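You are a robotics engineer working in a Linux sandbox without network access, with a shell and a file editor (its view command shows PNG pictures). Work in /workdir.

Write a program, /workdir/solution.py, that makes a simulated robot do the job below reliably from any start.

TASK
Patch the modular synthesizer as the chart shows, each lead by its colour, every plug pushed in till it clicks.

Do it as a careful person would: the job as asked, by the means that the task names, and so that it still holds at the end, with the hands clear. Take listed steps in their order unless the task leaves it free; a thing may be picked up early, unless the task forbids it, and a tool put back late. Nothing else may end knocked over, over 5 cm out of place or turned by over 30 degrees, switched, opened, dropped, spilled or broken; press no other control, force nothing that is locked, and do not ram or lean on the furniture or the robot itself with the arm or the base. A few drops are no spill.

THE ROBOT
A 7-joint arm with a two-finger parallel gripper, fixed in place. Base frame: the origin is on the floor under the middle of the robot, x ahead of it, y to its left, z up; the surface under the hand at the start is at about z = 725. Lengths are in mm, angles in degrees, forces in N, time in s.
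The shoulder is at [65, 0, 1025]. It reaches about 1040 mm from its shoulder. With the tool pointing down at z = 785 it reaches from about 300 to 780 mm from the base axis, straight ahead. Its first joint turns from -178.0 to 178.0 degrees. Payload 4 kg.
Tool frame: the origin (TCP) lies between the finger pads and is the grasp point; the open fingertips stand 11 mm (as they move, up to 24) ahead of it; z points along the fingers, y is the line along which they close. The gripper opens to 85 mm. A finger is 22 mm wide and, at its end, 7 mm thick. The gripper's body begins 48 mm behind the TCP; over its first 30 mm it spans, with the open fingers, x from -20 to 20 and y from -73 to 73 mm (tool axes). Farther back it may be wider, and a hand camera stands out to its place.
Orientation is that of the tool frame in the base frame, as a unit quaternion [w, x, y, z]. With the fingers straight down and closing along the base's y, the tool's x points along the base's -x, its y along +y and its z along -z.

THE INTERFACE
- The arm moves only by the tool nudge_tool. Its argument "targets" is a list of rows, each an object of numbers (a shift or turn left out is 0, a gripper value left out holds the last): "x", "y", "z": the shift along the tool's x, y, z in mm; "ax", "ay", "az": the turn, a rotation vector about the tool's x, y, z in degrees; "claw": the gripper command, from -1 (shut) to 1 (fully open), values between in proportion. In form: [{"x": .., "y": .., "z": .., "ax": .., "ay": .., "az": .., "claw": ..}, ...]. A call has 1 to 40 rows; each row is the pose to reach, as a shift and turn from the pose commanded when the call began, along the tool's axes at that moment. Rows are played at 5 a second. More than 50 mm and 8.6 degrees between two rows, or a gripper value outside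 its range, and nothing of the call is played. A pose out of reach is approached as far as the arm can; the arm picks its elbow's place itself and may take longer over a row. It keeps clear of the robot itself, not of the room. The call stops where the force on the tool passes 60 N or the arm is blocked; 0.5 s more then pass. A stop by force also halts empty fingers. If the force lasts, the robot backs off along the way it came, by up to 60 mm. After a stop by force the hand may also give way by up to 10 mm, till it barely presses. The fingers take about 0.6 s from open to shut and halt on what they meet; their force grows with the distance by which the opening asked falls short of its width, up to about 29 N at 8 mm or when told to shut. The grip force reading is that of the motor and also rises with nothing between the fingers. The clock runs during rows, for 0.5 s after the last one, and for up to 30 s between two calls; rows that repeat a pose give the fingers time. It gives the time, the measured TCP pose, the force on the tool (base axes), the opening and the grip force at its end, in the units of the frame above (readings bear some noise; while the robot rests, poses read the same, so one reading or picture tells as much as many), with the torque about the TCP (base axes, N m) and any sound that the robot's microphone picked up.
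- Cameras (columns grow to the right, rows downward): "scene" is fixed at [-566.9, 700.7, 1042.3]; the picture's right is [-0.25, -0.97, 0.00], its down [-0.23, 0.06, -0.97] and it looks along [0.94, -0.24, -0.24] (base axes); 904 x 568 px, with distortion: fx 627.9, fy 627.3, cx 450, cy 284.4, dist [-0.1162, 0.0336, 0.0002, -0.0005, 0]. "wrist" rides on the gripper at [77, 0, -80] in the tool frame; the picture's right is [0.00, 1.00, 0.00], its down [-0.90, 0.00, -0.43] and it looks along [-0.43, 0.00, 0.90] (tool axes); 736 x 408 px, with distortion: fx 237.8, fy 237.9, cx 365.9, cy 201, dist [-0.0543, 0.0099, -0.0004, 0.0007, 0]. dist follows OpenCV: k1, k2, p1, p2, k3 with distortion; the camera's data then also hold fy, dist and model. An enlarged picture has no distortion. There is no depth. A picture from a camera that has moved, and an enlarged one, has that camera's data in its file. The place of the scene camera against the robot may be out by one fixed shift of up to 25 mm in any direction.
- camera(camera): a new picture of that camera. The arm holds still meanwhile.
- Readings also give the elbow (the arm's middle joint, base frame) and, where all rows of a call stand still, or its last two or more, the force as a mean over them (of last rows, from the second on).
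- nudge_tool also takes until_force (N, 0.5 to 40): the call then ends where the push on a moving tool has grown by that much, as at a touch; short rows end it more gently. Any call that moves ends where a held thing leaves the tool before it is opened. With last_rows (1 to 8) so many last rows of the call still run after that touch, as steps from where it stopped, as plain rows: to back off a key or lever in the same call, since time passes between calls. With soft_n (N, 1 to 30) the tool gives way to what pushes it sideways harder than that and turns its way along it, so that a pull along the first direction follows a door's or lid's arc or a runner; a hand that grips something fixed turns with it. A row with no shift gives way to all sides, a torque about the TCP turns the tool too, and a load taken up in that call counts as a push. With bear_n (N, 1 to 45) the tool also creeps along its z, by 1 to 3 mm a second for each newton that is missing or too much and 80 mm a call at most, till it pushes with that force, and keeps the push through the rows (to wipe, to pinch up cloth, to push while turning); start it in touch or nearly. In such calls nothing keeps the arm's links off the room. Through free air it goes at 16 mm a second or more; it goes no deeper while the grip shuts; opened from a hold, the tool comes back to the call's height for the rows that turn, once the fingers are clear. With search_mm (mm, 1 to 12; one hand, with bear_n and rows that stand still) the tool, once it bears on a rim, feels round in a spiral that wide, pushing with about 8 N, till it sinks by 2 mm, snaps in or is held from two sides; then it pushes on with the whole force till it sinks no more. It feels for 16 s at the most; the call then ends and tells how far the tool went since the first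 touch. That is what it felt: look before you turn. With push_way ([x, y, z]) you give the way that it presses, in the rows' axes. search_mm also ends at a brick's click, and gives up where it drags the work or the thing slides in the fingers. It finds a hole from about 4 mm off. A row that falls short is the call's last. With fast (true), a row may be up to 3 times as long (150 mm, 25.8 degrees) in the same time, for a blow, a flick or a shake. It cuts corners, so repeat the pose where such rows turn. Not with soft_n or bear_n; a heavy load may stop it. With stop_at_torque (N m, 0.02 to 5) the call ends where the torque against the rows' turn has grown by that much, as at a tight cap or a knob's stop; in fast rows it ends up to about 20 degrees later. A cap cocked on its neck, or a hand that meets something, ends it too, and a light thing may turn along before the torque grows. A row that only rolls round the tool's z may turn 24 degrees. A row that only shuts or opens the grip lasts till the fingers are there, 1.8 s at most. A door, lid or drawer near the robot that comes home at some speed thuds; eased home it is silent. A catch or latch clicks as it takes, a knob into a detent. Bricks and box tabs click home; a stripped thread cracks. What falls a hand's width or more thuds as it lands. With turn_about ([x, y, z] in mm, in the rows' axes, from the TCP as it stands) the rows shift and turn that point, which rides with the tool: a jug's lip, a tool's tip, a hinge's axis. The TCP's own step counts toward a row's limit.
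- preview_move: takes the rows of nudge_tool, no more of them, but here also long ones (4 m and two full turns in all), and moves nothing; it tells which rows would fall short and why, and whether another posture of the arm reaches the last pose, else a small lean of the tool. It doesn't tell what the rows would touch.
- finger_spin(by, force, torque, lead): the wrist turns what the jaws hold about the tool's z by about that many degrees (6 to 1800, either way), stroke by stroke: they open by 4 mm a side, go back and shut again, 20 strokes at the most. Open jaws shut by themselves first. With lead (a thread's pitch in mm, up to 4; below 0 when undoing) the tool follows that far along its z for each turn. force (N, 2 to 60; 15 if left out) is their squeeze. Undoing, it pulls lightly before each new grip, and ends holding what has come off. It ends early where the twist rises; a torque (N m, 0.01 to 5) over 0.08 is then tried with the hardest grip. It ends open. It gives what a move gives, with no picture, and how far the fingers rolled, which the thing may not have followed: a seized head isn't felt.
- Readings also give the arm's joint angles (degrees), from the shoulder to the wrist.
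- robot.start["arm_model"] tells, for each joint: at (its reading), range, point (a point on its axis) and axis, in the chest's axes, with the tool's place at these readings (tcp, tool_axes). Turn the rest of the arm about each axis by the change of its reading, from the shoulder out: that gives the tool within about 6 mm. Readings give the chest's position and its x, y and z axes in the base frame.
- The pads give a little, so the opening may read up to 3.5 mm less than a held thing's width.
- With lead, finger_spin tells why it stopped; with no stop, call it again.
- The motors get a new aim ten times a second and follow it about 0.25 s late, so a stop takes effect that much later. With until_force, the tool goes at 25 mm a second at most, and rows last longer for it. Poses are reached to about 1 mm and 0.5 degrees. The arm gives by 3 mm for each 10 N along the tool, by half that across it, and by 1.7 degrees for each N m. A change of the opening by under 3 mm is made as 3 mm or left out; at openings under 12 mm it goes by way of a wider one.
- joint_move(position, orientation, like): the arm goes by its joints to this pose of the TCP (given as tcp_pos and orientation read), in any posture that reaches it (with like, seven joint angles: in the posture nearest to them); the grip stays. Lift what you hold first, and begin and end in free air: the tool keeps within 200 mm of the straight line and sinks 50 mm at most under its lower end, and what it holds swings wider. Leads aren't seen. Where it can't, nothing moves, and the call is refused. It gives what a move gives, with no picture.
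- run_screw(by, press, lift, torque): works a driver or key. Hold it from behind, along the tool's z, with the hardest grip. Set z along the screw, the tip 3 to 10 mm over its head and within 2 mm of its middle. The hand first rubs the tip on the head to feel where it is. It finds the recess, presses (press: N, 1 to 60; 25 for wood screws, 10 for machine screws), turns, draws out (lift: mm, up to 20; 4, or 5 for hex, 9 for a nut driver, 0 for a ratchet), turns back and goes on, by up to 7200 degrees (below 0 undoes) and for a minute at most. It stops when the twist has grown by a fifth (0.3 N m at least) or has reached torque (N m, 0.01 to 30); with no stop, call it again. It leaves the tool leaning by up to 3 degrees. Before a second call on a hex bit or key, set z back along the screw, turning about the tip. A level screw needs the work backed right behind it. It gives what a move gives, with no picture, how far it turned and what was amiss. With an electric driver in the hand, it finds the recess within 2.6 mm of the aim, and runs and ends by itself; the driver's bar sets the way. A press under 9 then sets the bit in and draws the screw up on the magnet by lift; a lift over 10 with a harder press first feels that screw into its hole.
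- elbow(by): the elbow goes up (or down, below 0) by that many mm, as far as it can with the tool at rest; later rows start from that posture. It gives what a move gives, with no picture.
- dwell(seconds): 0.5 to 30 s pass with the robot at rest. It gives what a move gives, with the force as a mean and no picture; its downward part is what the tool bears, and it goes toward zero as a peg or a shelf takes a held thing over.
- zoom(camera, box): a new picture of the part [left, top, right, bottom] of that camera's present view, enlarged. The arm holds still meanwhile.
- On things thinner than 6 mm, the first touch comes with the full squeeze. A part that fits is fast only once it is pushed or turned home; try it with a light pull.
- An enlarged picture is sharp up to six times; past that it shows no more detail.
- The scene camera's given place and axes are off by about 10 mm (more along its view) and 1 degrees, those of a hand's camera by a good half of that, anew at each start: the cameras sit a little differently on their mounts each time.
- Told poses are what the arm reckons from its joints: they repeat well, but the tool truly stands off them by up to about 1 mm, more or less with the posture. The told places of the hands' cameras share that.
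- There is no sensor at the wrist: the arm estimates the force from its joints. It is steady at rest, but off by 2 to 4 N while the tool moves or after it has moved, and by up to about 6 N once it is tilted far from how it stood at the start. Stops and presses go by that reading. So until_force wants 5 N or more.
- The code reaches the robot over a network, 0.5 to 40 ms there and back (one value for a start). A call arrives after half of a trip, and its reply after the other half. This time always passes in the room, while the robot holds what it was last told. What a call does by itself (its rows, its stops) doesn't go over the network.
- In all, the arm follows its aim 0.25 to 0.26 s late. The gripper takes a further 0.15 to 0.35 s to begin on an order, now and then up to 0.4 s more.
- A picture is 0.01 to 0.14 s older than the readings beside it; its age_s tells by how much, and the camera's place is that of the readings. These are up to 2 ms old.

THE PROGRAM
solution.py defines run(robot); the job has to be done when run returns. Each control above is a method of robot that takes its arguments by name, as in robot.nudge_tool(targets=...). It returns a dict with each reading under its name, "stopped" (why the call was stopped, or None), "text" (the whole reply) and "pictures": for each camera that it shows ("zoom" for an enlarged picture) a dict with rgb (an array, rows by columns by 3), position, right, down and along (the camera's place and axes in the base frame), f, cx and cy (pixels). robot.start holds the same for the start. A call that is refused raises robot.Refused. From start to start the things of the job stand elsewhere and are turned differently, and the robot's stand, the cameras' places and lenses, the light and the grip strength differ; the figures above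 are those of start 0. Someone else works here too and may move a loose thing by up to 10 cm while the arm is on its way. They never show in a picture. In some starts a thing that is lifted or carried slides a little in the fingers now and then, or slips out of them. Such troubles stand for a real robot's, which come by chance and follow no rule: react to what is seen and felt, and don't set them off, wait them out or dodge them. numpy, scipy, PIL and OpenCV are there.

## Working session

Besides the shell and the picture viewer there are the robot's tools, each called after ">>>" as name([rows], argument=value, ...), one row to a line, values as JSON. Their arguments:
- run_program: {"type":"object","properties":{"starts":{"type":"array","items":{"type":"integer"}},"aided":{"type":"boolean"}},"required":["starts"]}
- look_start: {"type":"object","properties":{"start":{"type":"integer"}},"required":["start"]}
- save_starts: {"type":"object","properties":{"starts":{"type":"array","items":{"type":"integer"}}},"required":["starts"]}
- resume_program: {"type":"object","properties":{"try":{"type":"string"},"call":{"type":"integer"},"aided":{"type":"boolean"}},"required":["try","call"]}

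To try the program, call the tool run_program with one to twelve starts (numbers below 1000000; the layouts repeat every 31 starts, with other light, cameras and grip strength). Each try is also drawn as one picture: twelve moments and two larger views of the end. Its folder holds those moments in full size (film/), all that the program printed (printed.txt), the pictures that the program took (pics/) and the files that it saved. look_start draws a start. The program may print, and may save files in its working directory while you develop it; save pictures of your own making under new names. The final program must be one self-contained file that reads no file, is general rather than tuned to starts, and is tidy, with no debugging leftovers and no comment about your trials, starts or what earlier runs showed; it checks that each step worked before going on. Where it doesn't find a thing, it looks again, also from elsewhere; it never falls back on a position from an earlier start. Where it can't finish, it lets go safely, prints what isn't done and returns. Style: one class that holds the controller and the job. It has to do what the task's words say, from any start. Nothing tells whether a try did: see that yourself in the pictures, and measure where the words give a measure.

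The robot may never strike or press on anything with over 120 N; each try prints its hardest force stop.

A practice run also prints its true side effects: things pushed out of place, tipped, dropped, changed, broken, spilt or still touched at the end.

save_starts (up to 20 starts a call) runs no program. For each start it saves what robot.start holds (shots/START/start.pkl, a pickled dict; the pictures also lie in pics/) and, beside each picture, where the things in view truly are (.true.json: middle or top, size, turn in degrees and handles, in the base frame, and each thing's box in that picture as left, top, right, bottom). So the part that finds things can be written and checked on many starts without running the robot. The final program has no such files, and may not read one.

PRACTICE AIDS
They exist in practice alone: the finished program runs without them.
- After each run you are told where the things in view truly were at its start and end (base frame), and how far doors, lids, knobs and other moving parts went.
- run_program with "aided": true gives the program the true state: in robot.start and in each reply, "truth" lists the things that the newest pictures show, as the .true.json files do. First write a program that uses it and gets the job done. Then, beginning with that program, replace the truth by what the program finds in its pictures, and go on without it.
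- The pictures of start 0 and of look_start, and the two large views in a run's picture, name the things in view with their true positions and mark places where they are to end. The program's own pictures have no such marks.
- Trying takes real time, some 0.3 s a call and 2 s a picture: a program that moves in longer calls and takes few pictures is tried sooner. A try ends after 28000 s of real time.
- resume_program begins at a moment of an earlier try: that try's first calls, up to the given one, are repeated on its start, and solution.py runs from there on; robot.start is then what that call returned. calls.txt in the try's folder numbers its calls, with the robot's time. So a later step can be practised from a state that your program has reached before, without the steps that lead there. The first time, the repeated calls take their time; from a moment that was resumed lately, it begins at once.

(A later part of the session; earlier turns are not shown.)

```bash
cd /workdir; sed -n 940,1320p core.py
```

```text
        seen, matched = project(view, places[misses.argmin(1)]), misses.min(1) < 14

        def drawn(chart):
            foot, axes = self.chart_frame(chart)
            return project(view, foot + CHART_SPOTS @ axes.T)

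        chart = least_squares(lambda chart: (drawn(chart) - seen)[matched].ravel(), self.chart,
                              x_scale=[1, 1, 0.005, 0.005], loss='soft_l1').x
        spots = drawn(chart)
        apart = norm(spots[:, None] - project(view, places)).min(1) / norm(spots[0] - spots[1])
        self.note('chart', chart[:2], np.degrees(chart[2:]), np.sort(apart)[-4:])
        if apart.max() > 0.12:
            return None
        self.chart = chart
        return spots

    def chart_leads(self, view):
        """{colour: its two jacks} as the chart shows in this picture, or None if it can't be made out."""
        if self.chart_spots(view) is None:
            return None
        foot, axes = self.chart_frame(self.chart)
        circle = np.array([(np.cos(a), np.sin(a), 0) for a in np.arange(12) * np.pi / 6])
        leads = {}
        for jack, spot in zip(JACKS, CHART_SPOTS):
            middle, inner, paper = (sample(view['rgb'], view, foot + (spot + radius * circle) @ axes.T) + 1.
                                    for radius in (1, 3, 13))
            rgb = np.median(np.vstack([middle, inner]), 0) / np.median(paper, 0)
            hue, saturation, _ = cv2.cvtColor(np.float32([[rgb]]), cv2.COLOR_RGB2HSV)[0, 0]
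            if saturation > 0.3:
                colour = min(HUES, key=lambda c: abs((hue - HUES[c][0] + 180) % 360 - 180))
                leads.setdefault(colour, []).append(jack)
            elif middle.mean() > 0.97 * np.median(paper, 0).mean():
                leads.setdefault('white', []).append(jack)
        self.note('chart leads', leads)
        return leads if leads and all(len(jacks) == 2 for jacks in leads.values()) else None

    def read_chart(self):
        """Reads the chart from several places, till two readings agree."""
        readings = []
        for u, v, distance in ((0, -.7, 370), (-.3, -.6, 400), (.3, -.6, 400), (0, -.4, 340), (0, -1, 300), (0, -.3, 430)):
            foot, axes = self.chart_frame(self.chart)
            middle = foot + axes @ CHART_SPOTS.mean(0)
            towards = level_axes(self.yaw) @ [u, v, 1]
            self.look_at(middle, distance, lambda t, r: between(t, towards), tilts=(18, 34, 45), above=17)
            view = self.close_up(middle, 330)
            self.show('chart', view)
            leads = self.chart_leads(view)
            if leads and leads in readings:
                self.patch = leads
                return True
            readings.append(leads)
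        self.patch = max(filter(None, readings), key=len, default={})
        return bool(self.patch)

    # ---- Plugs in pictures

    @staticmethod
    def balanced(rgb):
        """The picture without its colour cast."""
        some = rgb[::6, ::6].reshape(-1, 3) + 1.
        some = some[(some.mean(1) > 50) & (some.max(1) < 252)]
        chroma, white = some / some.mean(1, keepdims=True), np.array([1.05, 1, 0.95])
        for tolerance in (0.25, 0.12, 0.06):
            grey = np.abs(chroma / white - 1).max(1, initial=0) < tolerance
            if grey.sum() > 50:
                white = np.median(chroma[grey], 0)
        return cv2.GaussianBlur((rgb / white / 255).astype(np.float32), (0, 0), 0.6)

    def tint(self, view, colour):
        """How much each pixel looks like a lead of this colour, from 0 to 1."""
        if 'hsv' not in view:
            rgb = self.balanced(view['rgb'])
            view['hsv'], view['light'] = cv2.cvtColor(rgb, cv2.COLOR_RGB2HSV), np.log(rgb.mean(2) + 0.05)
        if colour not in view:
            hue, saturation, value = np.moveaxis(view['hsv'], 2, 0)
            if colour == 'white':
                distance = max(self.table_place(view['eye'])[2], 100)
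                shrink = min(1, distance / view['f'] / 0.8)
                small = cv2.resize(view['light'], None, fx=shrink, fy=shrink, interpolation=cv2.INTER_AREA)
                size = int(34 * view['f'] * shrink / distance) | 1
                ground = cv2.medianBlur(np.uint8(np.clip(small * 75 + 230, 0, 255)), size) / 75 - 230 / 75
                ground = np.maximum(ground, cv2.morphologyEx(small, cv2.MORPH_OPEN, disc(size // 2 | 1)))
                rise = view['light'] - cv2.resize(ground, view['light'].shape[::-1])
                like = np.clip((rise - 0.04) / 0.1, 0, 1) * np.clip((0.24 - saturation) / 0.08, 0, 1)
            else:
                middle, width = HUES[colour]
                apart = np.abs((hue - middle + 180) % 360 - 180)
                chroma = saturation * value
                like = (np.clip((saturation - 0.17) / 0.2, 0, 1) * np.clip((1.15 - apart / width) / 0.3, 0, 1)
                        * np.clip((chroma - 0.025) / 0.03, 0, 1))
                like = np.minimum(like, np.clip(2 * chroma / (cv2.dilate(chroma * like, disc(7)) + 1e-3) - 0.5, 0, 1))
            view[colour] = like.astype(np.float32)
        return view[colour]

    @staticmethod
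    def outline(middles, ways, eye):
        """Points on the edges of plugs seen from eye, their outward normals, and the part that each lies on."""
        ray = unit(middles - eye)
        side = unit(np.cross(ways, ray))
        ahead, across = np.cross(ray, side), np.cross(ways, side)
        cos, sin = np.sum(ways * ray, 1)[:, None], np.sum(ways * ahead, 1)[:, None]
        t, r, part = np.array([(t, s * r, part) for t, r, part in FLANKS for s in (1, -1)]).T
        points = [t[:, None] * ways[:, None] + r[:, None] * side[:, None]]
        normals, parts = [np.sign(r)[:, None] * side[:, None]], [part]
        for rims, angles, part in CURVES:
            a, b = np.cos(np.radians(angles)), np.sin(np.radians(angles))
            flat = np.maximum(np.hypot(b, a * cos), 1e-6)
            outermost = np.argmax((a * sin)[..., None] * rims[:, 0] + flat[..., None] * rims[:, 1], -1)
            t, r = np.moveaxis(rims[outermost], -1, 0)
            points.append(t[..., None] * ways[:, None] + (r * b / flat)[..., None] * side[:, None]
                          + (r * a * np.sum(across * ahead, 1)[:, None] / flat)[..., None] * across[:, None])
            normals.append(a[:, None] * ahead[:, None] + b[:, None] * side[:, None])
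            parts.append(np.full(len(angles), part))
        for t, r, angles in STEPS:
            a, b = np.cos(np.radians(angles))[:, None], np.sin(np.radians(angles))[:, None]
            points.append(t * ways[:, None] + r * (b * side[:, None] + a * across[:, None]))
            normals.append(unit(a * ahead[:, None] + b * (cos * side)[:, None]))
            parts.append(np.full(len(angles), INNER))
        return middles[:, None] + np.concatenate(points, 1), np.concatenate(normals, 1), np.concatenate(parts)

    def edge_match(self, view, middles, ways, gap):
        """For each point of the plugs' outlines, how clear an edge runs along there, up to 1."""
        if ('edges', gap) not in view:
            width = max(0.8, 0.6 * gap * view['f'] / norm(middles.mean(0) - view['eye']))
            rgb = cv2.GaussianBlur(view['rgb'].astype(np.float32), (0, 0), width)
            slope = (cv2.Sobel(rgb, -1, 1, 0) + 1j * cv2.Sobel(rgb, -1, 0, 1)) * 0.3 * width
            field = (slope ** 2).mean(2) / (rgb.mean(2) + 25) ** 2
            field /= np.abs(field) + 0.12 ** 2
            view['edges', gap] = np.dstack([field.real, field.imag]).astype(np.float32)
        points, normals, parts = self.outline(middles, ways, view['eye'])
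        out = (project(view, points + 0.5 * normals) - project(view, points)) @ [1, 1j] + 1e-9
        return ((sample(view['edges', gap], view, points) @ [1, 1j]) * np.abs(out) ** 2 / out ** 2).real, parts

    def colour_match(self, view, colour, middles, ways, gap):
        """How well the colour fills the plugs' outlines and ends at them."""
        if (colour, gap) not in view:
            scale = view['f'] / norm(middles.mean(0) - view['eye'])
            view[colour, gap] = cv2.GaussianBlur(self.tint(view, colour), (0, 0), max(0.5, 0.7 * gap * scale))
        points, normals, parts = self.outline(middles, ways, view['eye'])
        body = np.isin(parts, (SIDE, FRONT, REAR))
        points, normals = points[:, body], normals[:, body]
        step = sample(view[colour, gap], view, points - gap * normals) - sample(view[colour, gap], view, points + gap * normals)
        inner = middles[:, None] + np.array([7, 2, -3, -8, -16, -21])[:, None] * ways[:, None]
        return 0.8 * step.mean(1) / 0.85 + 0.2 * sample(view[colour, gap], view, inner).mean(1)

    def plug_match(self, view, colour, middles, ways, gap):
        """How well plugs at these places show in a picture; gap is the width over which edges are judged."""
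        edges, parts = self.edge_match(view, middles, ways, gap)
        shape = edges @ PART_WEIGHTS[parts.astype(int)] / PART_WEIGHTS[parts.astype(int)].sum()
        if colour is None:
            return shape
        share = 0.3 if colour == 'white' else 0.55
        return (1 - share) * shape + share * self.colour_match(view, colour, middles, ways, gap)

    def trace_plug(self, view, middle, way, shifts, tilts, reaches=(1.2, 0.8, 0.5, 0.5)):
        """Draws a plug's outline onto the nearest edges; the rows of shifts and tilts are the doubts in its place.

        Gives the middle, the way, and the share of the outline that then lies on edges.
        """
        if 'smooth' not in view:
            view['smooth'] = cv2.GaussianBlur(view['rgb'].astype(np.float32), (0, 0), 1.)
        moves = np.zeros((len(shifts) + len(tilts), 2, 3))
        moves[:len(shifts), 0], moves[len(shifts):, 1] = shifts, tilts
        x = np.zeros(len(moves))
        pixel = norm(middle - view['eye']) / view['f']
        for reach in reaches:
            places = np.tensordot(x + np.vstack([0 * x, 0.02 * np.eye(len(x))]), moves, 1) + [middle, way]
            points, normals, parts = self.outline(places[:, 0], unit(places[:, 1]), view['eye'])
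            ticks = np.arange(-reach - 1.5 * pixel, reach + 1.6 * pixel, pixel / 2)
            along = np.cross(normals[0], unit(middle - view['eye']))
            grid = (points[0][:, None, None] + ticks[:, None, None] * normals[0][:, None, None]
                    + np.array([-0.3, 0, 0.3])[:, None] * along[:, None, None])
            profile = sample(view['smooth'], view, grid).mean(2)
            slope = norm(profile[:, 2:] - profile[:, :-2]) / (profile.mean((1, 2))[:, None] + 25)
            peak = (slope[:, 1:-1] >= slope[:, 2:]) & (slope[:, 1:-1] >= slope[:, :-2])
            k = np.argmax(peak * np.sqrt(slope[:, 1:-1]) * np.exp(-0.5 * (ticks[2:-2] / reach) ** 2), 1)
            a, b, c = (slope[np.arange(len(k)), k + i] for i in range(3))
            offset = ticks[k + 2] + pixel / 4 * np.clip((a - c) / (a - 2 * b + c - 1e-9), -1, 1)
            clear = peak.any(1) * b ** 2 / (b ** 2 + 0.035 ** 2)
            pixels = project(view, points)
            out = (project(view, points[0] + 0.1 * normals[0]) - pixels[0]) * 10
            jacobian = np.sum((pixels[1:] - pixels[0]) * out, -1).T / 0.02 / np.sum(out * out, -1)[:, None]
            doubt = np.where(parts == INNER, 0.5, 0.05 + 0.4 * pixel + 0.12 * (reach - 0.5))
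            step = 0 * x
            for _ in range(5):
                weight = clear / (doubt ** 2 + (offset - jacobian @ step) ** 2) / 2
                step = np.linalg.solve((jacobian.T * weight) @ jacobian + np.eye(len(x)), jacobian.T @ (weight * offset) - x)
            x += step
        on_edge = clear * np.exp(-0.5 * ((offset - jacobian @ step) / (1.5 * doubt)) ** 2)
        middle, way = np.tensordot(x, moves, 1) + [middle, way]
        return middle, unit(way), np.average(on_edge, weights=PART_WEIGHTS[parts.astype(int)])

    def unrest(self, middles, ways):
        """A cost for plugs that would be sunk into their support, and a slight one for those that float."""
        ends = middles[:, None] + np.array([-11, 10])[:, None] * ways[:, None]
        sunk, afloat = np.maximum(5.5 - self.support(ends), 0), np.abs(self.support(ends - 6 * UP))
        return (0.03 * sunk + 0.02 * np.tanh(afloat / 4)).sum(1)

    def fit_plug(self, views, colour, middle, way, shifts, tilts):
        """Moves a loose plug to where it fits the pictures; the rows of shifts and tilts span the search."""
        random = np.random.default_rng(0)
        mean, spread = np.zeros(5), np.eye(5)

        def place(x):
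            return middle + x[..., :3] @ shifts, unit(way + x[..., 3:] @ tilts)

        for gap in (2., 1.2, 0.7):
            spread = spread + np.eye(5) * (0.12 * gap) ** 2
            for _ in range(3):
                x = np.vstack([mean, random.multivariate_normal(mean, spread, 220)])
                score = np.mean([self.plug_match(v, colour, *place(x), gap) for v in views], 0)
                order = np.argsort(self.unrest(*place(x)) - score)[:22]
                weights = np.linspace(1, 0.1, len(order))
                moved = x[order] - mean
                spread = 0.25 * spread + 0.75 * (moved.T * weights) @ moved / weights.sum()
                mean = weights @ x[order] / weights.sum()
        return place(mean)

    def search_plug(self, views, colour, middles):
        """The loose plug that best fits the pictures, sought in every direction from these places."""
        k = np.arange(260) + 0.5
        z, around = np.r_[1 - k / 130, np.zeros(40)], np.r_[k * 2.39996, np.arange(40) * np.pi / 20]
        ways = np.column_stack([np.sqrt(1 - z * z) * np.cos(around), np.sqrt(1 - z * z) * np.sin(around), z])
        places = (middles[:, None, None] + np.array([-5, 0, 5])[:, None, None] * ways).reshape(-1, 3)
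        ways = np.tile(ways, (3 * len(middles), 1))
        score = np.mean([self.plug_match(v, colour, places, ways, 2.) for v in views], 0) - self.unrest(places, ways)
        fits = []
        for _ in range(2):
            k = score.argmax()
            score[ways @ ways[k] > 0.5] = -np.inf
            fits.append(self.refit_plug(views, colour, places[k], ways[k], 2.))
        return max(fits, key=lambda fit: fit[2].mean() - self.unrest(fit[0][None], fit[1][None])[0])

    def refit_plug(self, views, colour, middle, way, spread):
        """Middle and way of a loose plug near the given ones, and how well it shows in each picture."""
        sight = frame(middle - views[0]['eye'], views[0]['axes'][:, 0]).T
        tilts = frame(way, np.roll(way, 1) + 0.3)[:, :2].T
        middle, way = self.fit_plug(views, colour, middle, way, spread * sight * [[1], [1], [2]], 0.08 * spread * tilts)
        tilts = frame(way, np.roll(way, 1) + 0.3)[:, :2].T
        depth, tilt = (0.8, 0.03) if len(views) > 1 else (3, 0.06)
        fits = [self.trace_plug(v, middle, way, sight * [[1], [1], [depth]], tilt * tilts) for v in views]
        match = [np.sqrt(share * max(self.plug_match(v, colour, m[None], w[None], 0.7)[0], 0))
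                 for v, (m, w, share) in zip(views, fits)]
        return fits[0][0], fits[0][1], np.array(match)

    def hand_mask(self, view):
        """1 where the picture isn't covered by the fingers."""
        p, r = view['pose']
        mask = np.ones(view['rgb'].shape[:2], np.uint8)
        for low, high in hand_boxes(view['opening'])[:7] + [[-2], [2]]:
            corners = np.stack(np.meshgrid(*zip(low, high)), -1).reshape(-1, 3)
            pixels = np.clip(project(view, p + corners @ r.T), -5000, 5000).astype(np.int32)
            cv2.fillConvexPoly(mask, cv2.convexHull(pixels), 0)
        return mask

    def thick_places(self, view, colour):
        """Where the colour is as thick as a plug: (likeness, place if resting, place by its size), likeliest first."""
        thick = cv2.distanceTransform(np.uint8(self.tint(view, colour) > 0.5) * self.hand_mask(view), cv2.DIST_L2, 5)
        thick = cv2.GaussianBlur(thick, (0, 0), 0.4 + view['f'] / 600)
        scale = view['f'] / max(self.table_place(view['eye'])[2], 80)
        j, i = np.nonzero((thick == cv2.dilate(thick, disc(int(8 * scale) | 1))) & (thick > 1.5))
        if not len(i):
            return []
        order = np.argsort(-thick[j, i])[:400]
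        sight, size = rays(view, np.column_stack([i, j])[order]), thick[j, i][order] / view['f']
        depth = np.full(len(sight), 40.)
        for _ in range(25):
            points = view['eye'] + depth[:, None] * sight
            depth += np.minimum(self.support(points - 6 * UP), self.chart_distance(points) - 2) / norm(sight)
        u, v, w = self.table_place(points).T
        likely = (size * depth > 3.3) & (size * depth < 12) & (np.abs(u) < 440) & (np.abs(v) < 330)
        likely &= self.chart_distance(points) > 3
        for jack in (jack for jack, c in self.plugged.items() if c == colour):
            likely &= norm(np.cross(self.on_panel(JACKS[jack] + 12 * UP) - view['eye'], unit(sight))) > 12
        tilt, around = (a.ravel() for a in np.meshgrid([0, -0.7, 0.7], np.arange(24) * np.pi / 12))
        ways = np.tile(np.column_stack([np.cos(tilt) * np.cos(around), np.cos(tilt) * np.sin(around), np.sin(tilt)]), (3, 1))
        slides = np.repeat([-5, 0, 5], len(tilt))[:, None] * ways
        doubt = 0.1 * (v < -230) + 0.1 * ((np.abs(np.abs(u) - 158) < 12) & (np.abs(v - 18) < 88) & (w > 12))
        places = []
        for k in np.nonzero(likely)[0][:80]:
            match = self.plug_match(view, colour, points[k] + slides, ways, 2.)
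            places.append((match.max() - doubt[k], points[k] + slides[match.argmax()],
                           view['eye'] + sight[k] * min(depth[k], 6 / size[k])))
        places.sort(key=lambda place: -place[0])
        return [a for k, a in enumerate(places) if a[0] > 0.28 and all(norm(a[1] - b[1]) > 18 for b in places[:k])]

    def laid_flat(self, view, colour, middle, way):
        """The plug as it would lie flat on the table along the same lines of sight, and how well that fits."""
        ends = np.array([middle + 15 * way, middle - 15 * way]) - view['eye']
        ends = view['eye'] + ends * (self.on_table([0, 0, 6]) - view['eye'])[2] / ends[:, 2:]
        middle, way = ends.mean(0), unit(ends[0] - ends[1])
        side = np.cross(UP, way)
        middle, way, share = self.trace_plug(view, middle, way, [1.5 * way, side, 0.5 * UP], [0.04 * side])
        return middle, way, np.sqrt(share * max(self.plug_match(view, colour, middle[None], way[None], 0.7)[0], 0))

    def examine(self, colour, point, reach=22.):
        """Looks closely at a place; gives the loose plug of this colour that shows there, or None."""
        view = self.close_up(point, 53 + reach)
        sight = unit(point - view['eye'])
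        places = [place for place in self.thick_places(view, colour) if norm(np.cross(place[1] - view['eye'], sight)) < reach]
        for _, resting, by_size in places[:2] or [(0, point, point - 12 * sight)]:
            middle, way, (match,) = self.search_plug([view], colour, np.array([resting, by_size]))
            lying = self.laid_flat(view, colour, middle, way)
            flat = lying[2] > max(match - 0.03, 0.68) and self.support(lying[0]) > 4
            if flat:
                middle, way, match = lying
            self.show('examine_' + colour, view, [(match, middle, way)])
            if match > (0.5 if places else 0.58) and not self.in_a_jack(middle, way):
                return dict(colour=colour, middle=middle, way=way, match=match, flat=flat, views=[view])
        return None

    def in_a_jack(self, middle, way):
        """Whether a plug seen at this place is one of those that stand in the panel."""
        return way @ self.normal() < -0.7 and any(norm(self.on_panel(JACKS[jack] + 15 * UP) - middle) < 14
                                                  for jack in self.plugged)

    def survey(self):
        """Takes a wide picture and notes where loose plugs seem to be."""
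        self.overview = self.picture()
        self.has_shifted(self.overview)
        for colour in self.patch:
            new = [place[:2] for place in self.thick_places(self.overview, colour)]
            old = [(0.9 * like, place) for like, place in self.loose.get(colour, [])
                   if all(norm(place - other) > 25 for _, other in new)]
            self.loose[colour] = sorted(new + old, key=lambda hint: -hint[0])[:4]

    def plugs_in_sight(self, colour):
        self.survey()
        places = self.thick_places(self.overview, colour)[:6]
        self.show('survey_' + colour, self.overview, marks=[place[1] for place in places])
        found = []
        for _, resting, _ in places:
            if len(found) + list(self.plugged.values()).count(colour) < 2:
                plug = self.examine(colour, resting)
                if plug and all(norm(plug['middle'] - other['middle']) > 11 for other in found):
                    found.append(plug)
        self.note('in sight', colour, [p[0] for p in places], [(p['match'], p['flat'], self.table_place(p['middle']), p['way'] @ level_axes(self.yaw)) for p in found])
        return found

    def cross_sights(self, plug, view):
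        """Fits a plug to its last picture and to this one, whatever its distance in the former."""
        first = plug['views'][0]
        along = plug['middle'] + np.arange(-24, 61, 3.)[:, None] * unit(first['eye'] - plug['middle'])
        thick = cv2.distanceTransform(np.uint8(self.tint(view, plug['colour']) > 0.5), cv2.DIST_L2, 5)
        likely = sample(thick, view, along) * (self.support(along) > 2)
        return self.search_plug([view, first], plug['colour'], np.array([plug['middle'], along[likely.argmax()]]))

    def confirm(self, plug):
        """Looks at a plug from a second side, and places it by both pictures."""
        ray = unit(plug['views'][0]['eye'] - plug['middle'])
        if not self.look_at(plug['middle'], 250, lambda t, r: 3 * np.maximum(28 - between(t, ray), 0)
                            + 30 * np.abs(t @ plug['way'])):
            return False
        view = self.close_up(plug['middle'], 80)
        middle, way, match = self.cross_sights(plug, view)
        self.note('confirm', match, self.table_place(middle), way @ level_axes(self.yaw))
        self.show('confirm_' + plug['colour'], view, [(match[0], middle, way)])
        if match.min() < 0.45 or self.in_a_jack(middle, way):
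            return False
        plug.update(middle=middle, way=way, match=match.min(), views=[view, plug['views'][0]])
        return True

    def look_again(self, plug):
        """Places a plug anew by a picture from where the hand is; tells whether it still shows."""
        colour, view = plug['colour'], self.close_up(plug['middle'], 60)
        views = [view] + plug['views'][:2]
        middle, way, match = self.refit_plug(views, colour, plug['middle'], plug['way'], 1.)
        if match.min() < 0.58:
            middle, way, match = max((middle, way, match), self.cross_sights(plug, view), key=lambda fit: fit[2].min())
        lying = self.laid_flat(view, colour, middle, way)
        if norm(lying[0] - middle) < 2 and between(lying[1], way) < 5:
            middle, way = lying[:2]
        self.note('hover', match, lying[2], self.table_place(middle), way @ level_axes(self.yaw), self.joints())
        self.show('hover_' + colour, view, [(match[0], middle, way)])
        moved = self.examine(colour, plug['middle'], 40.) if match.min() < 0.5 else None
        if moved and moved['match'] > match[0]:
            self.note('moved', moved['match'], self.table_place(moved['middle']), moved['way'] @ level_axes(self.yaw))
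            plug.update(moved)
            return True
        plug.update(middle=middle, way=way, views=views)
        return match[0] > 0.45
```

```bash
cd /workdir; sed -n 1320,1720p core.py
```

```text
        return match[0] > 0.45

    def has_moved(self, plug):
        """Places a plug between the open fingers anew; tells whether it is farther off than their shutting makes good."""
        colour, view = plug['colour'], self.close_up(plug['middle'], 55)
        kept = self.refit_plug([view], colour, plug['middle'], plug['way'], 0.3)
        middle, way, match = self.refit_plug([view], colour, plug['middle'], plug['way'], 3.) if kept[2][0] < 0.6 else kept
        self.note('straddling', kept[2], match, (middle - plug['middle']) @ self.aim[1], between(way, plug['way']))
        self.show('straddle_' + colour, view, [(match[0], middle, way)])
        if match[0] < max(kept[2][0] + 0.08, 0.55):
            return False
        p, y = self.aim[0], self.aim[1][:, 1]
        if abs((middle - p) @ y) < 9 and abs(way @ y) < 0.6:
            middle, way = middle - y * ((middle - p) @ y), unit(way - y * (way @ y))
        moved = norm(middle - plug['middle']) > 3.5 or between(way, plug['way']) > 12
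        plug.update(middle=middle, way=way, views=[view])
        return moved

    def trace_cable(self, views, colour, start, way, length):
        """Points along a cable from start on, 8 mm apart, and how clearly two of the pictures show each of them."""
        ridges = []
        for view in views:
            tint, scale = self.tint(view, colour), view['f'] / norm(start - view['eye'])
            ridge = cv2.GaussianBlur(tint, (0, 0), 1.3 * scale) - 0.5 * cv2.GaussianBlur(tint, (0, 0), 5 * scale)
            ridges.append(np.where(self.hand_mask(view), ridge, 0.2).astype(np.float32))
        bend, around = np.radians([(0, 0)] + [(b, a) for b in (9, 20, 32) for a in range(0, 360, 30)]).T
        bends = np.column_stack([np.sin(bend) * np.cos(around), np.sin(bend) * np.sin(around), np.cos(bend)])
        paths = start + np.mgrid[-2:3:2, -2:3:2, -2:3:2].reshape(3, -1).T[:, None]
        ways, score = np.tile(way, (len(paths), 1)), np.zeros(len(paths))
        for _ in range(int(length / 8)):
            onward = bends @ np.swapaxes(frame(ways, np.roll(ways, 1, -1) + 0.3), 1, 2)
            steps = paths[:, -1, None, None] + np.array([4, 8])[:, None] * onward[:, :, None]
            seen = np.array([sample(ridge, view, steps, 0.2).mean(2)
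                             * np.minimum(norm(np.cross(onward, unit(steps[:, :, 0] - view['eye']))) / 0.6, 1)
                             for ridge, view in zip(ridges, views)])
            total = (score[:, None] + seen.sum(0) + 2 * seen.min(0) - 2 * bend ** 2
                     - 0.3 * np.maximum(1 - self.support(steps[:, :, 1]), 0)).ravel()
            order = np.argsort(-total)[:3000]
            ends = steps[:, :, 1].reshape(-1, 3)[order]
            best = np.sort(np.unique(np.round(ends / 2), axis=0, return_index=True)[1])[:250]
            paths = np.concatenate([paths[order[best] // len(bends)], ends[best, None]], 1)
            ways, score = onward.reshape(-1, 3)[order[best]], total[order[best]]
        return paths[0], np.sort([sample(ridge, view, paths[0]) for ridge, view in zip(ridges, views)], 0)[-2]

    def find_plugs(self, colour):
        """Yields lists of the loose plugs of a colour, as seen from one place after another."""
        hints = [place for like, place in self.loose.get(colour, [])[:2] if like > 0.4]
        if len(hints) == 2 and norm(hints[0] - hints[1]) < 150:
            hints = [np.mean(hints, 0)]
        stations = [self.on_table([u, v, 20]) for u, v in ((0, -110), (-230, 0), (230, 0), (-190, -160), (190, -160),
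                                                           (0, 30), (-250, 130), (250, 130))]
        last = hints[0] if hints else self.origin
        stations.sort(key=lambda station: norm(station - last))
        for place in hints + (stations[:3] if self.tether is not None and self.unlifted < 2 else stations):
            if self.look_at(place, 310):
                yield self.plugs_in_sight(colour)

    def clutter(self, view, points, colours):
        """Whether a picture shows a lead of one of these colours at each point."""
        on_table = self.support(points) > self.table_place(points)[..., 2] - 1
        return np.any([(sample(self.tint(view, c), view, points) > 0.9) & (on_table | (c != 'white')) for c in colours], 0)

    def covered(self, plug):
        """How far other leads lie over a plug or where the fingertips would come down beside it, from 0 to 1."""
        way, side = plug['way'], unit(np.cross(plug['way'], UP + 1e-3))
        others = [c for c in self.patch if c != plug['colour']]
        beside = sheet(plug['middle'] - 3 * UP, way, side, np.arange(-13., 3), np.r_[-17:-9, 10:18])
        over = sheet(plug['middle'] + 4 * UP, way, side, np.arange(-20., 13), np.arange(-3., 4))
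        return min(1, 4 * sum(self.clutter(plug['views'][0], grid, colours).mean()
                              for grid, colours in ((beside, self.patch), (over, others))))

    # ---- Choosing how to hold a plug

    @staticmethod
    def in_hand(angle):
        """Middle and way of a plug in the tool's axes, when the fingers meet it at this angle from behind.

        The fingertips' lower corner stands 5 mm beyond the plug's axis, so just clear of a table.
        """
        sin, cos = np.sin(np.radians(angle)), np.cos(np.radians(angle))
        way = np.array([sin, 0, cos])
        side = 1 if angle <= 90 else -1
        return [-11 * side, 0, 24] + 5 * np.array([cos, 0, -sin]) + (11.5 * side - 5 * cos / sin) * way, way

    @staticmethod
    def holding(held, middle, axes):
        """The tool's poses that put a held plug at middle, with its way as the z and the hand's y as the y of axes."""
        r = axes @ frame(held[1], np.cross([0, 1., 0], held[1])).T
        return middle - r @ held[0], r

    def grasps(self, plug, angles, near):
        """Tool poses that take the plug, the poses from which they are approached, and the holds."""
        way, middle = plug['way'], plug['middle']
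        roll = np.radians(np.r_[np.arange(0, 360, 15.), -18, -12, -8, -4, 4, 8, 12, 18])
        level = frame(way, UP + 1e-3)
        tops = np.vstack([np.cos(roll)[:, None] * level[:, 0] + np.sin(roll)[:, None] * level[:, 1], self.normal()])
        out = []
        for angle in angles:
            held = self.in_hand(abs(angle))
            p, r = self.holding(held, middle, frame(way, tops))
            if angle < 0:
                r = r * [-1, -1, 1]
                held = held[0] * [-1, 1, 1], held[1] * [-1, 1, 1]
            room = self.room(p, r, OPEN)
            backs = unit(frame(way, tops)[..., 0] - r[..., 2])
            for k in np.nonzero(room > -4.4)[0]:
                grasp = p[k] + frame(way, tops[k])[:, 0] * np.clip(0.8 - room[k], 0, 3.4)
                cost = 10 * max(0.5 - room[k], 0) + 0.1 * between(tops[k], UP)
                out.append(dict(p=grasp, r=r[k], hover=grasp + 55 * backs[k], held=held, cost=cost, angle=angle))
        if not out:
            return []
        p, hover, r = (np.array([g[key] for g in out]) for key in ('p', 'hover', 'r'))
        q, reach = self.posture(p, r, near)
        free = np.minimum(self.room(p, r, OPEN), self.room(hover, r, OPEN)) > -1.2
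        reach += self.brushing(p, r, OPEN) + 0.3 * self.postures(hover, r)[1].min(1)
        for g, q, reach, free in zip(out, q, reach, free):
            g.update(q=q, cost=g['cost'] + reach if free else np.inf)
        return sorted((g for g in out if np.isfinite(g['cost'])), key=lambda g: g['cost'])

    def seatings(self, jack, held, r_now, near):
        """The ways of setting a held plug into a jack, the cheapest first.

        The hand had better lean away from the jack at the lead's other end, or the cable comes to lie across it.
        """
        n, axes = self.normal(), panel_axes(self.yaw)
        lean = np.radians(np.arange(0, 360, 10.))
        tops = np.cos(lean)[:, None] * axes[:, 0] + np.sin(lean)[:, None] * axes[:, 1]
        p, r = self.holding(held, self.on_panel(JACKS[jack]) + (TIP - SEATED) * n, frame(-n, tops))
        q, cost = self.posture(p, r, near)
        way = r_now @ held[1]
        untwisted = turn(unit(np.cross(way, -n)) * np.radians(between(way, -n))) @ r_now
        twist = between(r[..., 1], untwisted[:, 1])
        tip = self.on_panel(JACKS[jack]) + 10 * n
        sight = unit(p + r @ self.told_mount[0] + (10 + SEATED) * n - tip)[:, None]
        hidden = 5 * np.maximum(6 - self.clearance(tip + sight * np.arange(15, 130, 6)[:, None]).min(1), 0)
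        for other in self.plugged:
            mast = self.on_panel(JACKS[other] + np.arange(5, 60, 6)[:, None] * UP) - tip
            aside = norm(mast - sight * np.maximum(np.sum(mast * sight, -1, keepdims=True), 0)).min(1)
            hidden += 3 * np.maximum(12 - aside, 0)
        cost += (0.2 * twist + hidden + self.brushing(p, r, OPEN) + 0.3 * self.postures(p + 100 * n, r)[1].min(1)
                 + np.where(self.room(p, r, OPEN) > 0, 0, np.inf))
        if self.tether is not None:
            cost += 70 * np.clip(tops @ unit(self.tether - self.on_panel(JACKS[jack] + 35 * UP)) + 0.1, 0, 1)
        return [dict(jack=jack, p=p[k], r=r[k], q=q[k], cost=cost[k], lean=np.degrees(lean[k]), twist=twist[k])
                for k in np.argsort(cost) if np.isfinite(cost[k])]

    def way_to_jack(self, start, near, seating):
        above = seating['p'] + 95 * self.normal(), seating['r']
        return self.route(start, near, above, seating['q'], HOLDING)

    def jack_cost(self, jack, jacks, point):
        """A cost for going from a point to this one of the jacks; the one in front had better come last."""
        return 0.1 * norm(self.on_panel(JACKS[jack]) - point) + 12 * any(other[1] < jack[1] for other in jacks)

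    def direct_plans(self, plug, near, closing=None):
        """(cost, grasp, seating) for the grasps from which a plug can go straight into a jack.

        With closing, only those in which the fingers close about along that line.
        """
        grasps = [(g['cost'] + STEEPNESS[g['angle']] + self.tried_before(plug, g), g)
                  for g in self.grasps(plug, STEEPNESS, near) if closing is None or between(g['r'][:, 1], closing) < 35]
        plans, jacks = [], self.missing(plug['colour'])
        for cost, grasp in sorted(grasps, key=lambda pair: pair[0])[:5]:
            for jack in jacks:
                plans += [(cost + self.jack_cost(jack, jacks, plug['middle']) + seating['cost'], grasp, seating)
                          for seating in self.seatings(jack, grasp['held'], grasp['r'], grasp['q'])[:7:3]]
        return sorted(plans, key=lambda plan: plan[0])[:12]

    def indirect_plans(self, plug, near, closing=None):
        """(cost, grasp, None) for the grasps from which a plug has to be laid down and gripped anew."""
        plans = [(120 + g['cost'] + 0.2 * abs(abs(g['angle']) - 75) + 30 * (g['angle'] < 0) + self.tried_before(plug, g), g, None)
                 for g in self.grasps(plug, FROM_ABOVE, near) if closing is None or between(g['r'][:, 1], closing) < 35]
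        return sorted(plans, key=lambda plan: plan[0])[:8]

    def tried_before(self, plug, grasp):
        """A cost for earlier grasps of this plug that came to nothing, the more so for those like this one."""
        return sum(28 + 40 * (norm(rotvec(r.T @ grasp['r'])) < 0.45)
                   for middle, r in self.tried if norm(middle - plug['middle']) < 25)

    def goes_on(self, colour, grasp, seating, q):
        """Whether the arm could get on from a grasp, made with these joint angles, to a seating or else to the table."""
        lifted = grasp['p'] + 50 * UP, grasp['r']
        if seating:
            onward = self.way_to_jack(lifted, q, seating)
            return self.can_follow(q, lifted, onward and onward + [(seating['p'], seating['r'])]) is not None
        return not grasp['held'] or self.way_to_table(colour, grasp['held'], lifted, q) is not None

    def resting_places(self, colour, held, start, near):
        """Tool poses and postures that lay a held plug on the table where it is easy to take again, the best first."""
        middle, way = start[0] + start[1] @ held[0], start[1] @ held[1]
        u, v, heading = (a.ravel() for a in np.meshgrid(np.arange(-320, 321, 32.), np.arange(-150, 120, 25.),
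                                                        np.arange(24) * np.pi / 12))
        middles = self.on_table(np.column_stack([u, v, 0 * u + 7]))
        ways = np.column_stack([np.cos(heading), np.sin(heading), 0 * u])
        backward = np.maximum(np.sum((middle - middles) * ways, 1), 0)
        cost = 0.15 * norm(middles - middle) + 0.2 * between(ways, way) + 0.15 * backward
        for before, _ in self.tried:
            cost += 0.5 * np.maximum(50 - norm(middles - before), 0)
        others = [place for c in self.loose if c != colour and self.missing(c) for _, place in self.loose[c][:2]]
        for other in others + self.uneven:
            cost += 3 * np.maximum(55 - norm(middles - other), 0)
        if self.tether is None:
            trailing = self.bench_place(middles - 180 * ways)[:, 1]
            cost += 1.5 * (np.maximum(-110 - self.bench_place(middles)[:, 1], 0) + np.maximum(-160 - trailing, 0))
        else:
            apart = norm((middles - self.tether)[:, :2])
            cost += (np.maximum(norm(middles - 60 * ways - self.tether) - 200, 0) + np.maximum(apart - 205, 0)
                     + 0.6 * np.maximum(np.abs(apart - 155) - 28, 0)
                     + 3 * np.maximum(norm(middles - norm(held[0]) * ways - self.tether) - self.slack, 0))
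        body = middles[:, None] + np.array([-45, -30, -15, 0, 15, 30])[:, None] * ways[:, None]
        cost[(self.clearance(body + 20 * UP).min(1) < 24) | (self.bench_place(middles)[:, 1] < -156)] = np.inf
        cost += np.maximum(-160 - self.bench_place(body)[..., 1].min(1), 0) + 2.5 * len(self.plugged) * (np.abs(u) < 190)
        best = np.argsort(cost)[:900]
        middles, ways, cost = middles[best], ways[best], cost[best]
        beside = (middles[:, None, None] + np.arange(-20, 21, 4)[:, None] * ways[:, None, None]
                  + np.arange(-20, 21, 4)[:, None, None] * np.cross(ways, UP)[:, None, None])
        cost += 200 * self.clutter(self.overview, beside - 4 * UP, self.patch).mean((1, 2))
        for swung in (-0.3, 0.3):
            p, r = self.holding(self.in_hand(33), middles, frame(ways @ about_z(swung), UP))
            q, cramped = self.postures(p, r)
            cost += (0.4 * np.where(q[..., 5] * near[5] > 0, cramped, cramped + 150).min(1)
                     + 10 * np.maximum(0.5 - self.room(p, r, OPEN), 0))
        p, r = self.holding(held, middles, frame(ways, np.sign(held[1][0]) * UP))
        p[:, 2] += np.clip(1 - self.room(p, r, OPEN), 0, 12)
        q, reach = self.posture(p, r, near)
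        cost += reach + np.where(self.room(p, r, OPEN) > 0, 0, np.inf)
        return [(cost[k], p[k], r[k], q[k]) for k in np.argsort(cost)[np.r_[:32:4, 32:300:30]] if np.isfinite(cost[k])]

    def as_laid(self, colour, held, pose):
        """The plug as it lies on the table between the fingers."""
        p, r = pose
        middle, way = p + r @ held[0], unit(np.cross(r[:, 1], UP))
        return dict(colour=colour, middle=middle + UP * (6 - self.table_place(middle)[2]), way=way * np.sign(way @ r @ held[1]))

    def regrips(self, plug, plans, start, near):
        """Yields the grasps of those plans that the arm can carry out, starting with the fingers astride the plug."""
        for _, grasp, seating in plans:
            q = self.can_follow(near, start, [(grasp['p'], grasp['r'])], False)
            if q is not None and self.goes_on(plug['colour'], grasp, seating, q):
                yield grasp

    def way_to_table(self, colour, held, start, near, onward=False):
        """A path to just over a place where the held plug can be laid down, and the pose that lays it there.

        With onward, places from which the fingers can go straight on to plug it in come first.
        """
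        first = None
        for cost, p, r, q in self.resting_places(colour, held, start, near):
            path = self.route(start, near, (p + 35 * UP - 25 * r @ held[1], r), q, HOLDING)
            q = self.can_follow(near, start, path and path + [(p, r)])
            if q is None:
                continue
            plug, first = self.as_laid(colour, held, (p, r)), first or (path, (p, r))
            if not onward or any(self.regrips(plug, self.direct_plans(plug, q, r[:, 1])[:6:2], (p, r), q)):
                self.note('   to table', cost, self.table_place(p), r @ held[1] @ level_axes(self.yaw), onward)
                return path, (p, r)
        self.note('   no onward place', first is not None)
        return first

    # ---- Taking a plug

    def holds(self):
        """Whether the fingers are shut on a plug's barrel."""
        return 9 < self.reading['opening'] < 13.5

    def go_over(self, colour, plans):
        """Goes to the hovering pose of the cheapest plan that the arm can carry out; gives its grasp, or None."""
        for cost, grasp, seating in sorted(plans, key=lambda plan: plan[0]):
            there = self.route(self.aim, self.joints(), (grasp['hover'], grasp['r']), grasp['q'], OPEN)
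            q = self.can_follow(self.joints(), self.aim, there and there + [(grasp['p'], grasp['r'])])
            if q is not None and self.goes_on(colour, grasp, seating, q) and self.travel(there):
                self.among_cables = True
                self.raise_elbow()
                self.note('plan', cost, grasp['angle'], grasp['q'], seating and (seating['jack'], seating['lean'], seating['twist']))
                if self.in_reach([(grasp['p'], grasp['r'])]):
                    return grasp
        return None

    def nearest_grasp(self, plug, angle):
        """The grasp of the plug, at about this angle, that is most like the way the hand stands; or None."""
        def swing(grasp):
            return np.degrees(norm(rotvec(self.aim[1].T @ grasp['r'])))

        angles = [a for a in {*STEEPNESS, *FROM_ABOVE} if abs(a - angle) <= 15]
        return min((g for g in self.grasps(plug, angles, self.joints()) if swing(g) < 35), default=None,
                   key=lambda g: g['cost'] + swing(g) + abs(g['angle'] - angle))

    def descend(self, grasp):
        """Brings the open fingers down to a grasp, feeling for what is in the way; tells whether they got there."""
        back, self.aim = unit(grasp['hover'] - grasp['p']), self.pose()
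        near = grasp['p'] + back * np.clip((self.aim[0] - grasp['p']) @ back, 20, 38)
        arrived = (self.glide((near, grasp['r']), step=18)
                   and self.move((grasp['p'], grasp['r']), step=5, settle=1, until_force=12))
        self.note('at grasp', (self.pose()[0] - grasp['p']) @ level_axes(self.yaw), self.force())
        return arrived or norm(self.pose()[0] - grasp['p']) < 3.5

    def skim(self, grasp):
        """Goes to a grasp near by, the fingers astride the lead and just clear of what it lies on."""
        p, r = (np.array(part) for part in zip(*self.rows(self.aim, [(grasp['p'], grasp['r'])], 12, 6)))
        p[:, 2] += np.clip(2 - self.room(p, r, OPEN), 0, 12)
        path = list(zip(p, r)) + [(grasp['p'], grasp['r'])]
        if self.room(p, r, OPEN).min() > -1 and self.in_reach(path):
            self.move(*path, settle=1, until_force=16)
        self.note('skimmed', grasp['angle'], (self.pose()[0] - grasp['p']) @ level_axes(self.yaw), self.force())
        return self.off((grasp['p'], grasp['r'])) < 9

    def straddle(self, plug, grasp):
        """Brings the open fingers astride a plug: straight down or, if something lies beside it, along its lead."""
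        for along in (0, -30, 30):
            offset = along * unit(plug['way'] * [1, 1, 0])
            aside = dict(grasp, p=grasp['p'] + offset, hover=grasp['hover'] + offset)
            if along and (self.room(aside['p'][None], grasp['r'][None], OPEN)[0] < -1.2
                          or not self.in_reach([(aside['p'], grasp['r'])])):
                continue
            if self.descend(aside):
                return not along or self.skim(grasp)
            self.shift(22 * unit(grasp['hover'] - grasp['p']))
        return False

    def pinches_cable(self, colour):
        """Whether the shut fingers hold a cable, and not that of another lead."""
        if not 1 < self.reading['opening'] < 13.5:
            return False
        p, r = self.pose()
        view = self.close_up(p + 10 * r[:, 2], 50)
        slit = sheet(p + 12 * r[:, 0], r[:, 1], r[:, 2], np.arange(-1., 1.1), np.arange(-10., 26))
        shares = {c: sample(self.tint(view, c), view, slit).mean() for c in self.patch if c != 'white'}
        self.note('slit', shares)
        self.show('slit_' + colour, view, dots=slit[::5, 1])
        return max(shares.values()) < shares.get(colour, 0) + 0.15

    def raise_grip(self):
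        """Lifts what the shut fingers hold; tells whether it came along."""
        lifted = self.shift(50 * UP)
        self.trail = []
        return lifted

    def seek_behind(self, plug):
        """Opens the fingers, backs them along the lead and looks for a plug that has slid away. Gives it, or None."""
        self.fingers(OPEN)
        p, r = self.aim
        back = 10 * UP - 35 * unit(plug['way'] * [1, 1, 0])
        self.shift(back if self.room((p + back)[None], r[None], OPEN)[0] > 0 else 20 * UP)
        found = self.examine(plug['colour'], plug['middle'] - 12 * plug['way'], 45.)
        self.note('SOUGHT', found and (found['match'], found['flat'], (found['middle'] - plug['middle']) @ r, between(found['way'], plug['way'])))
        return found

    def follow(self, plug, angle):
        """Brings the fingers to a plug that has moved; tells whether they got there."""
        grasp = self.nearest_grasp(plug, angle)
        return grasp is not None and self.skim(grasp)

    def lift(self, plug, angle):
        """Shuts the fingers that stand astride a plug, at about this angle, and lifts it. Gives the hold, or None."""
        for tries in (1, 2, 3):
            if self.has_moved(plug):
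                self.follow(plug, angle)
            p, r = self.pose()
            opening = self.fingers(0)
            self.note('shut', opening, self.reading['finger_force'])
            held = r.T @ (plug['middle'] - p) * [1, 0, 1], unit(r.T @ plug['way'] * [1, 0, 1]), 0.
            if self.holds():
                return self.look_at_held(plug['colour'], held)[0] if self.raise_grip() else None
            if opening > HOLDING:
                self.tried += [(plug['middle'], r)] * 2
                return None
            if self.table_place(plug['middle'])[2] > 20 and self.pinches_cable(plug['colour']):
                return held if self.raise_grip() else None
            plug = tries < 3 and self.seek_behind(plug)
            if not (plug and self.follow(plug, angle)):
                break
        return None

    def take(self, plug):
        """Takes a loose plug by its barrel or, if there is no way to, by its cable. Gives the hold, or None."""
        colour = plug['colour']
        for _ in range(3):
            plans = self.direct_plans(plug, self.joints()) + self.indirect_plans(plug, self.joints())
            grasp = self.go_over(colour, [plan for plan in plans if plan[0] + 50 * self.covered(plug) < 240])
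            if grasp is None:
                break
            self.tried.append((plug['middle'], grasp['r']))
            if not self.look_again(plug):
                return None
            grasp = self.nearest_grasp(plug, grasp['angle'])
            if grasp:
                return self.lift(plug, grasp['angle']) if self.straddle(plug, grasp) else None
        return self.take_by_cable(plug)

    def view_cable(self, colour, start, way, length, middle, half_width):
        """Points along the cable that leaves start along way, as pictures of middle show it; their clearness; the pictures."""
        views = []

        def unlike_before(towards, r):
            return (sum(3 * np.maximum(30 - between(towards, view['eye'] - middle), 0) for view in views)
                    + 40 * np.maximum(-r[..., 0] @ way, 0))

        for _ in range(3):
            if self.look_at(middle, 270, unlike_before, above=20.):
                views.append(self.close_up(middle, half_width))
        points, clear = self.trace_cable(views, colour, start, way, length) if len(views) > 1 else ([], [])
```

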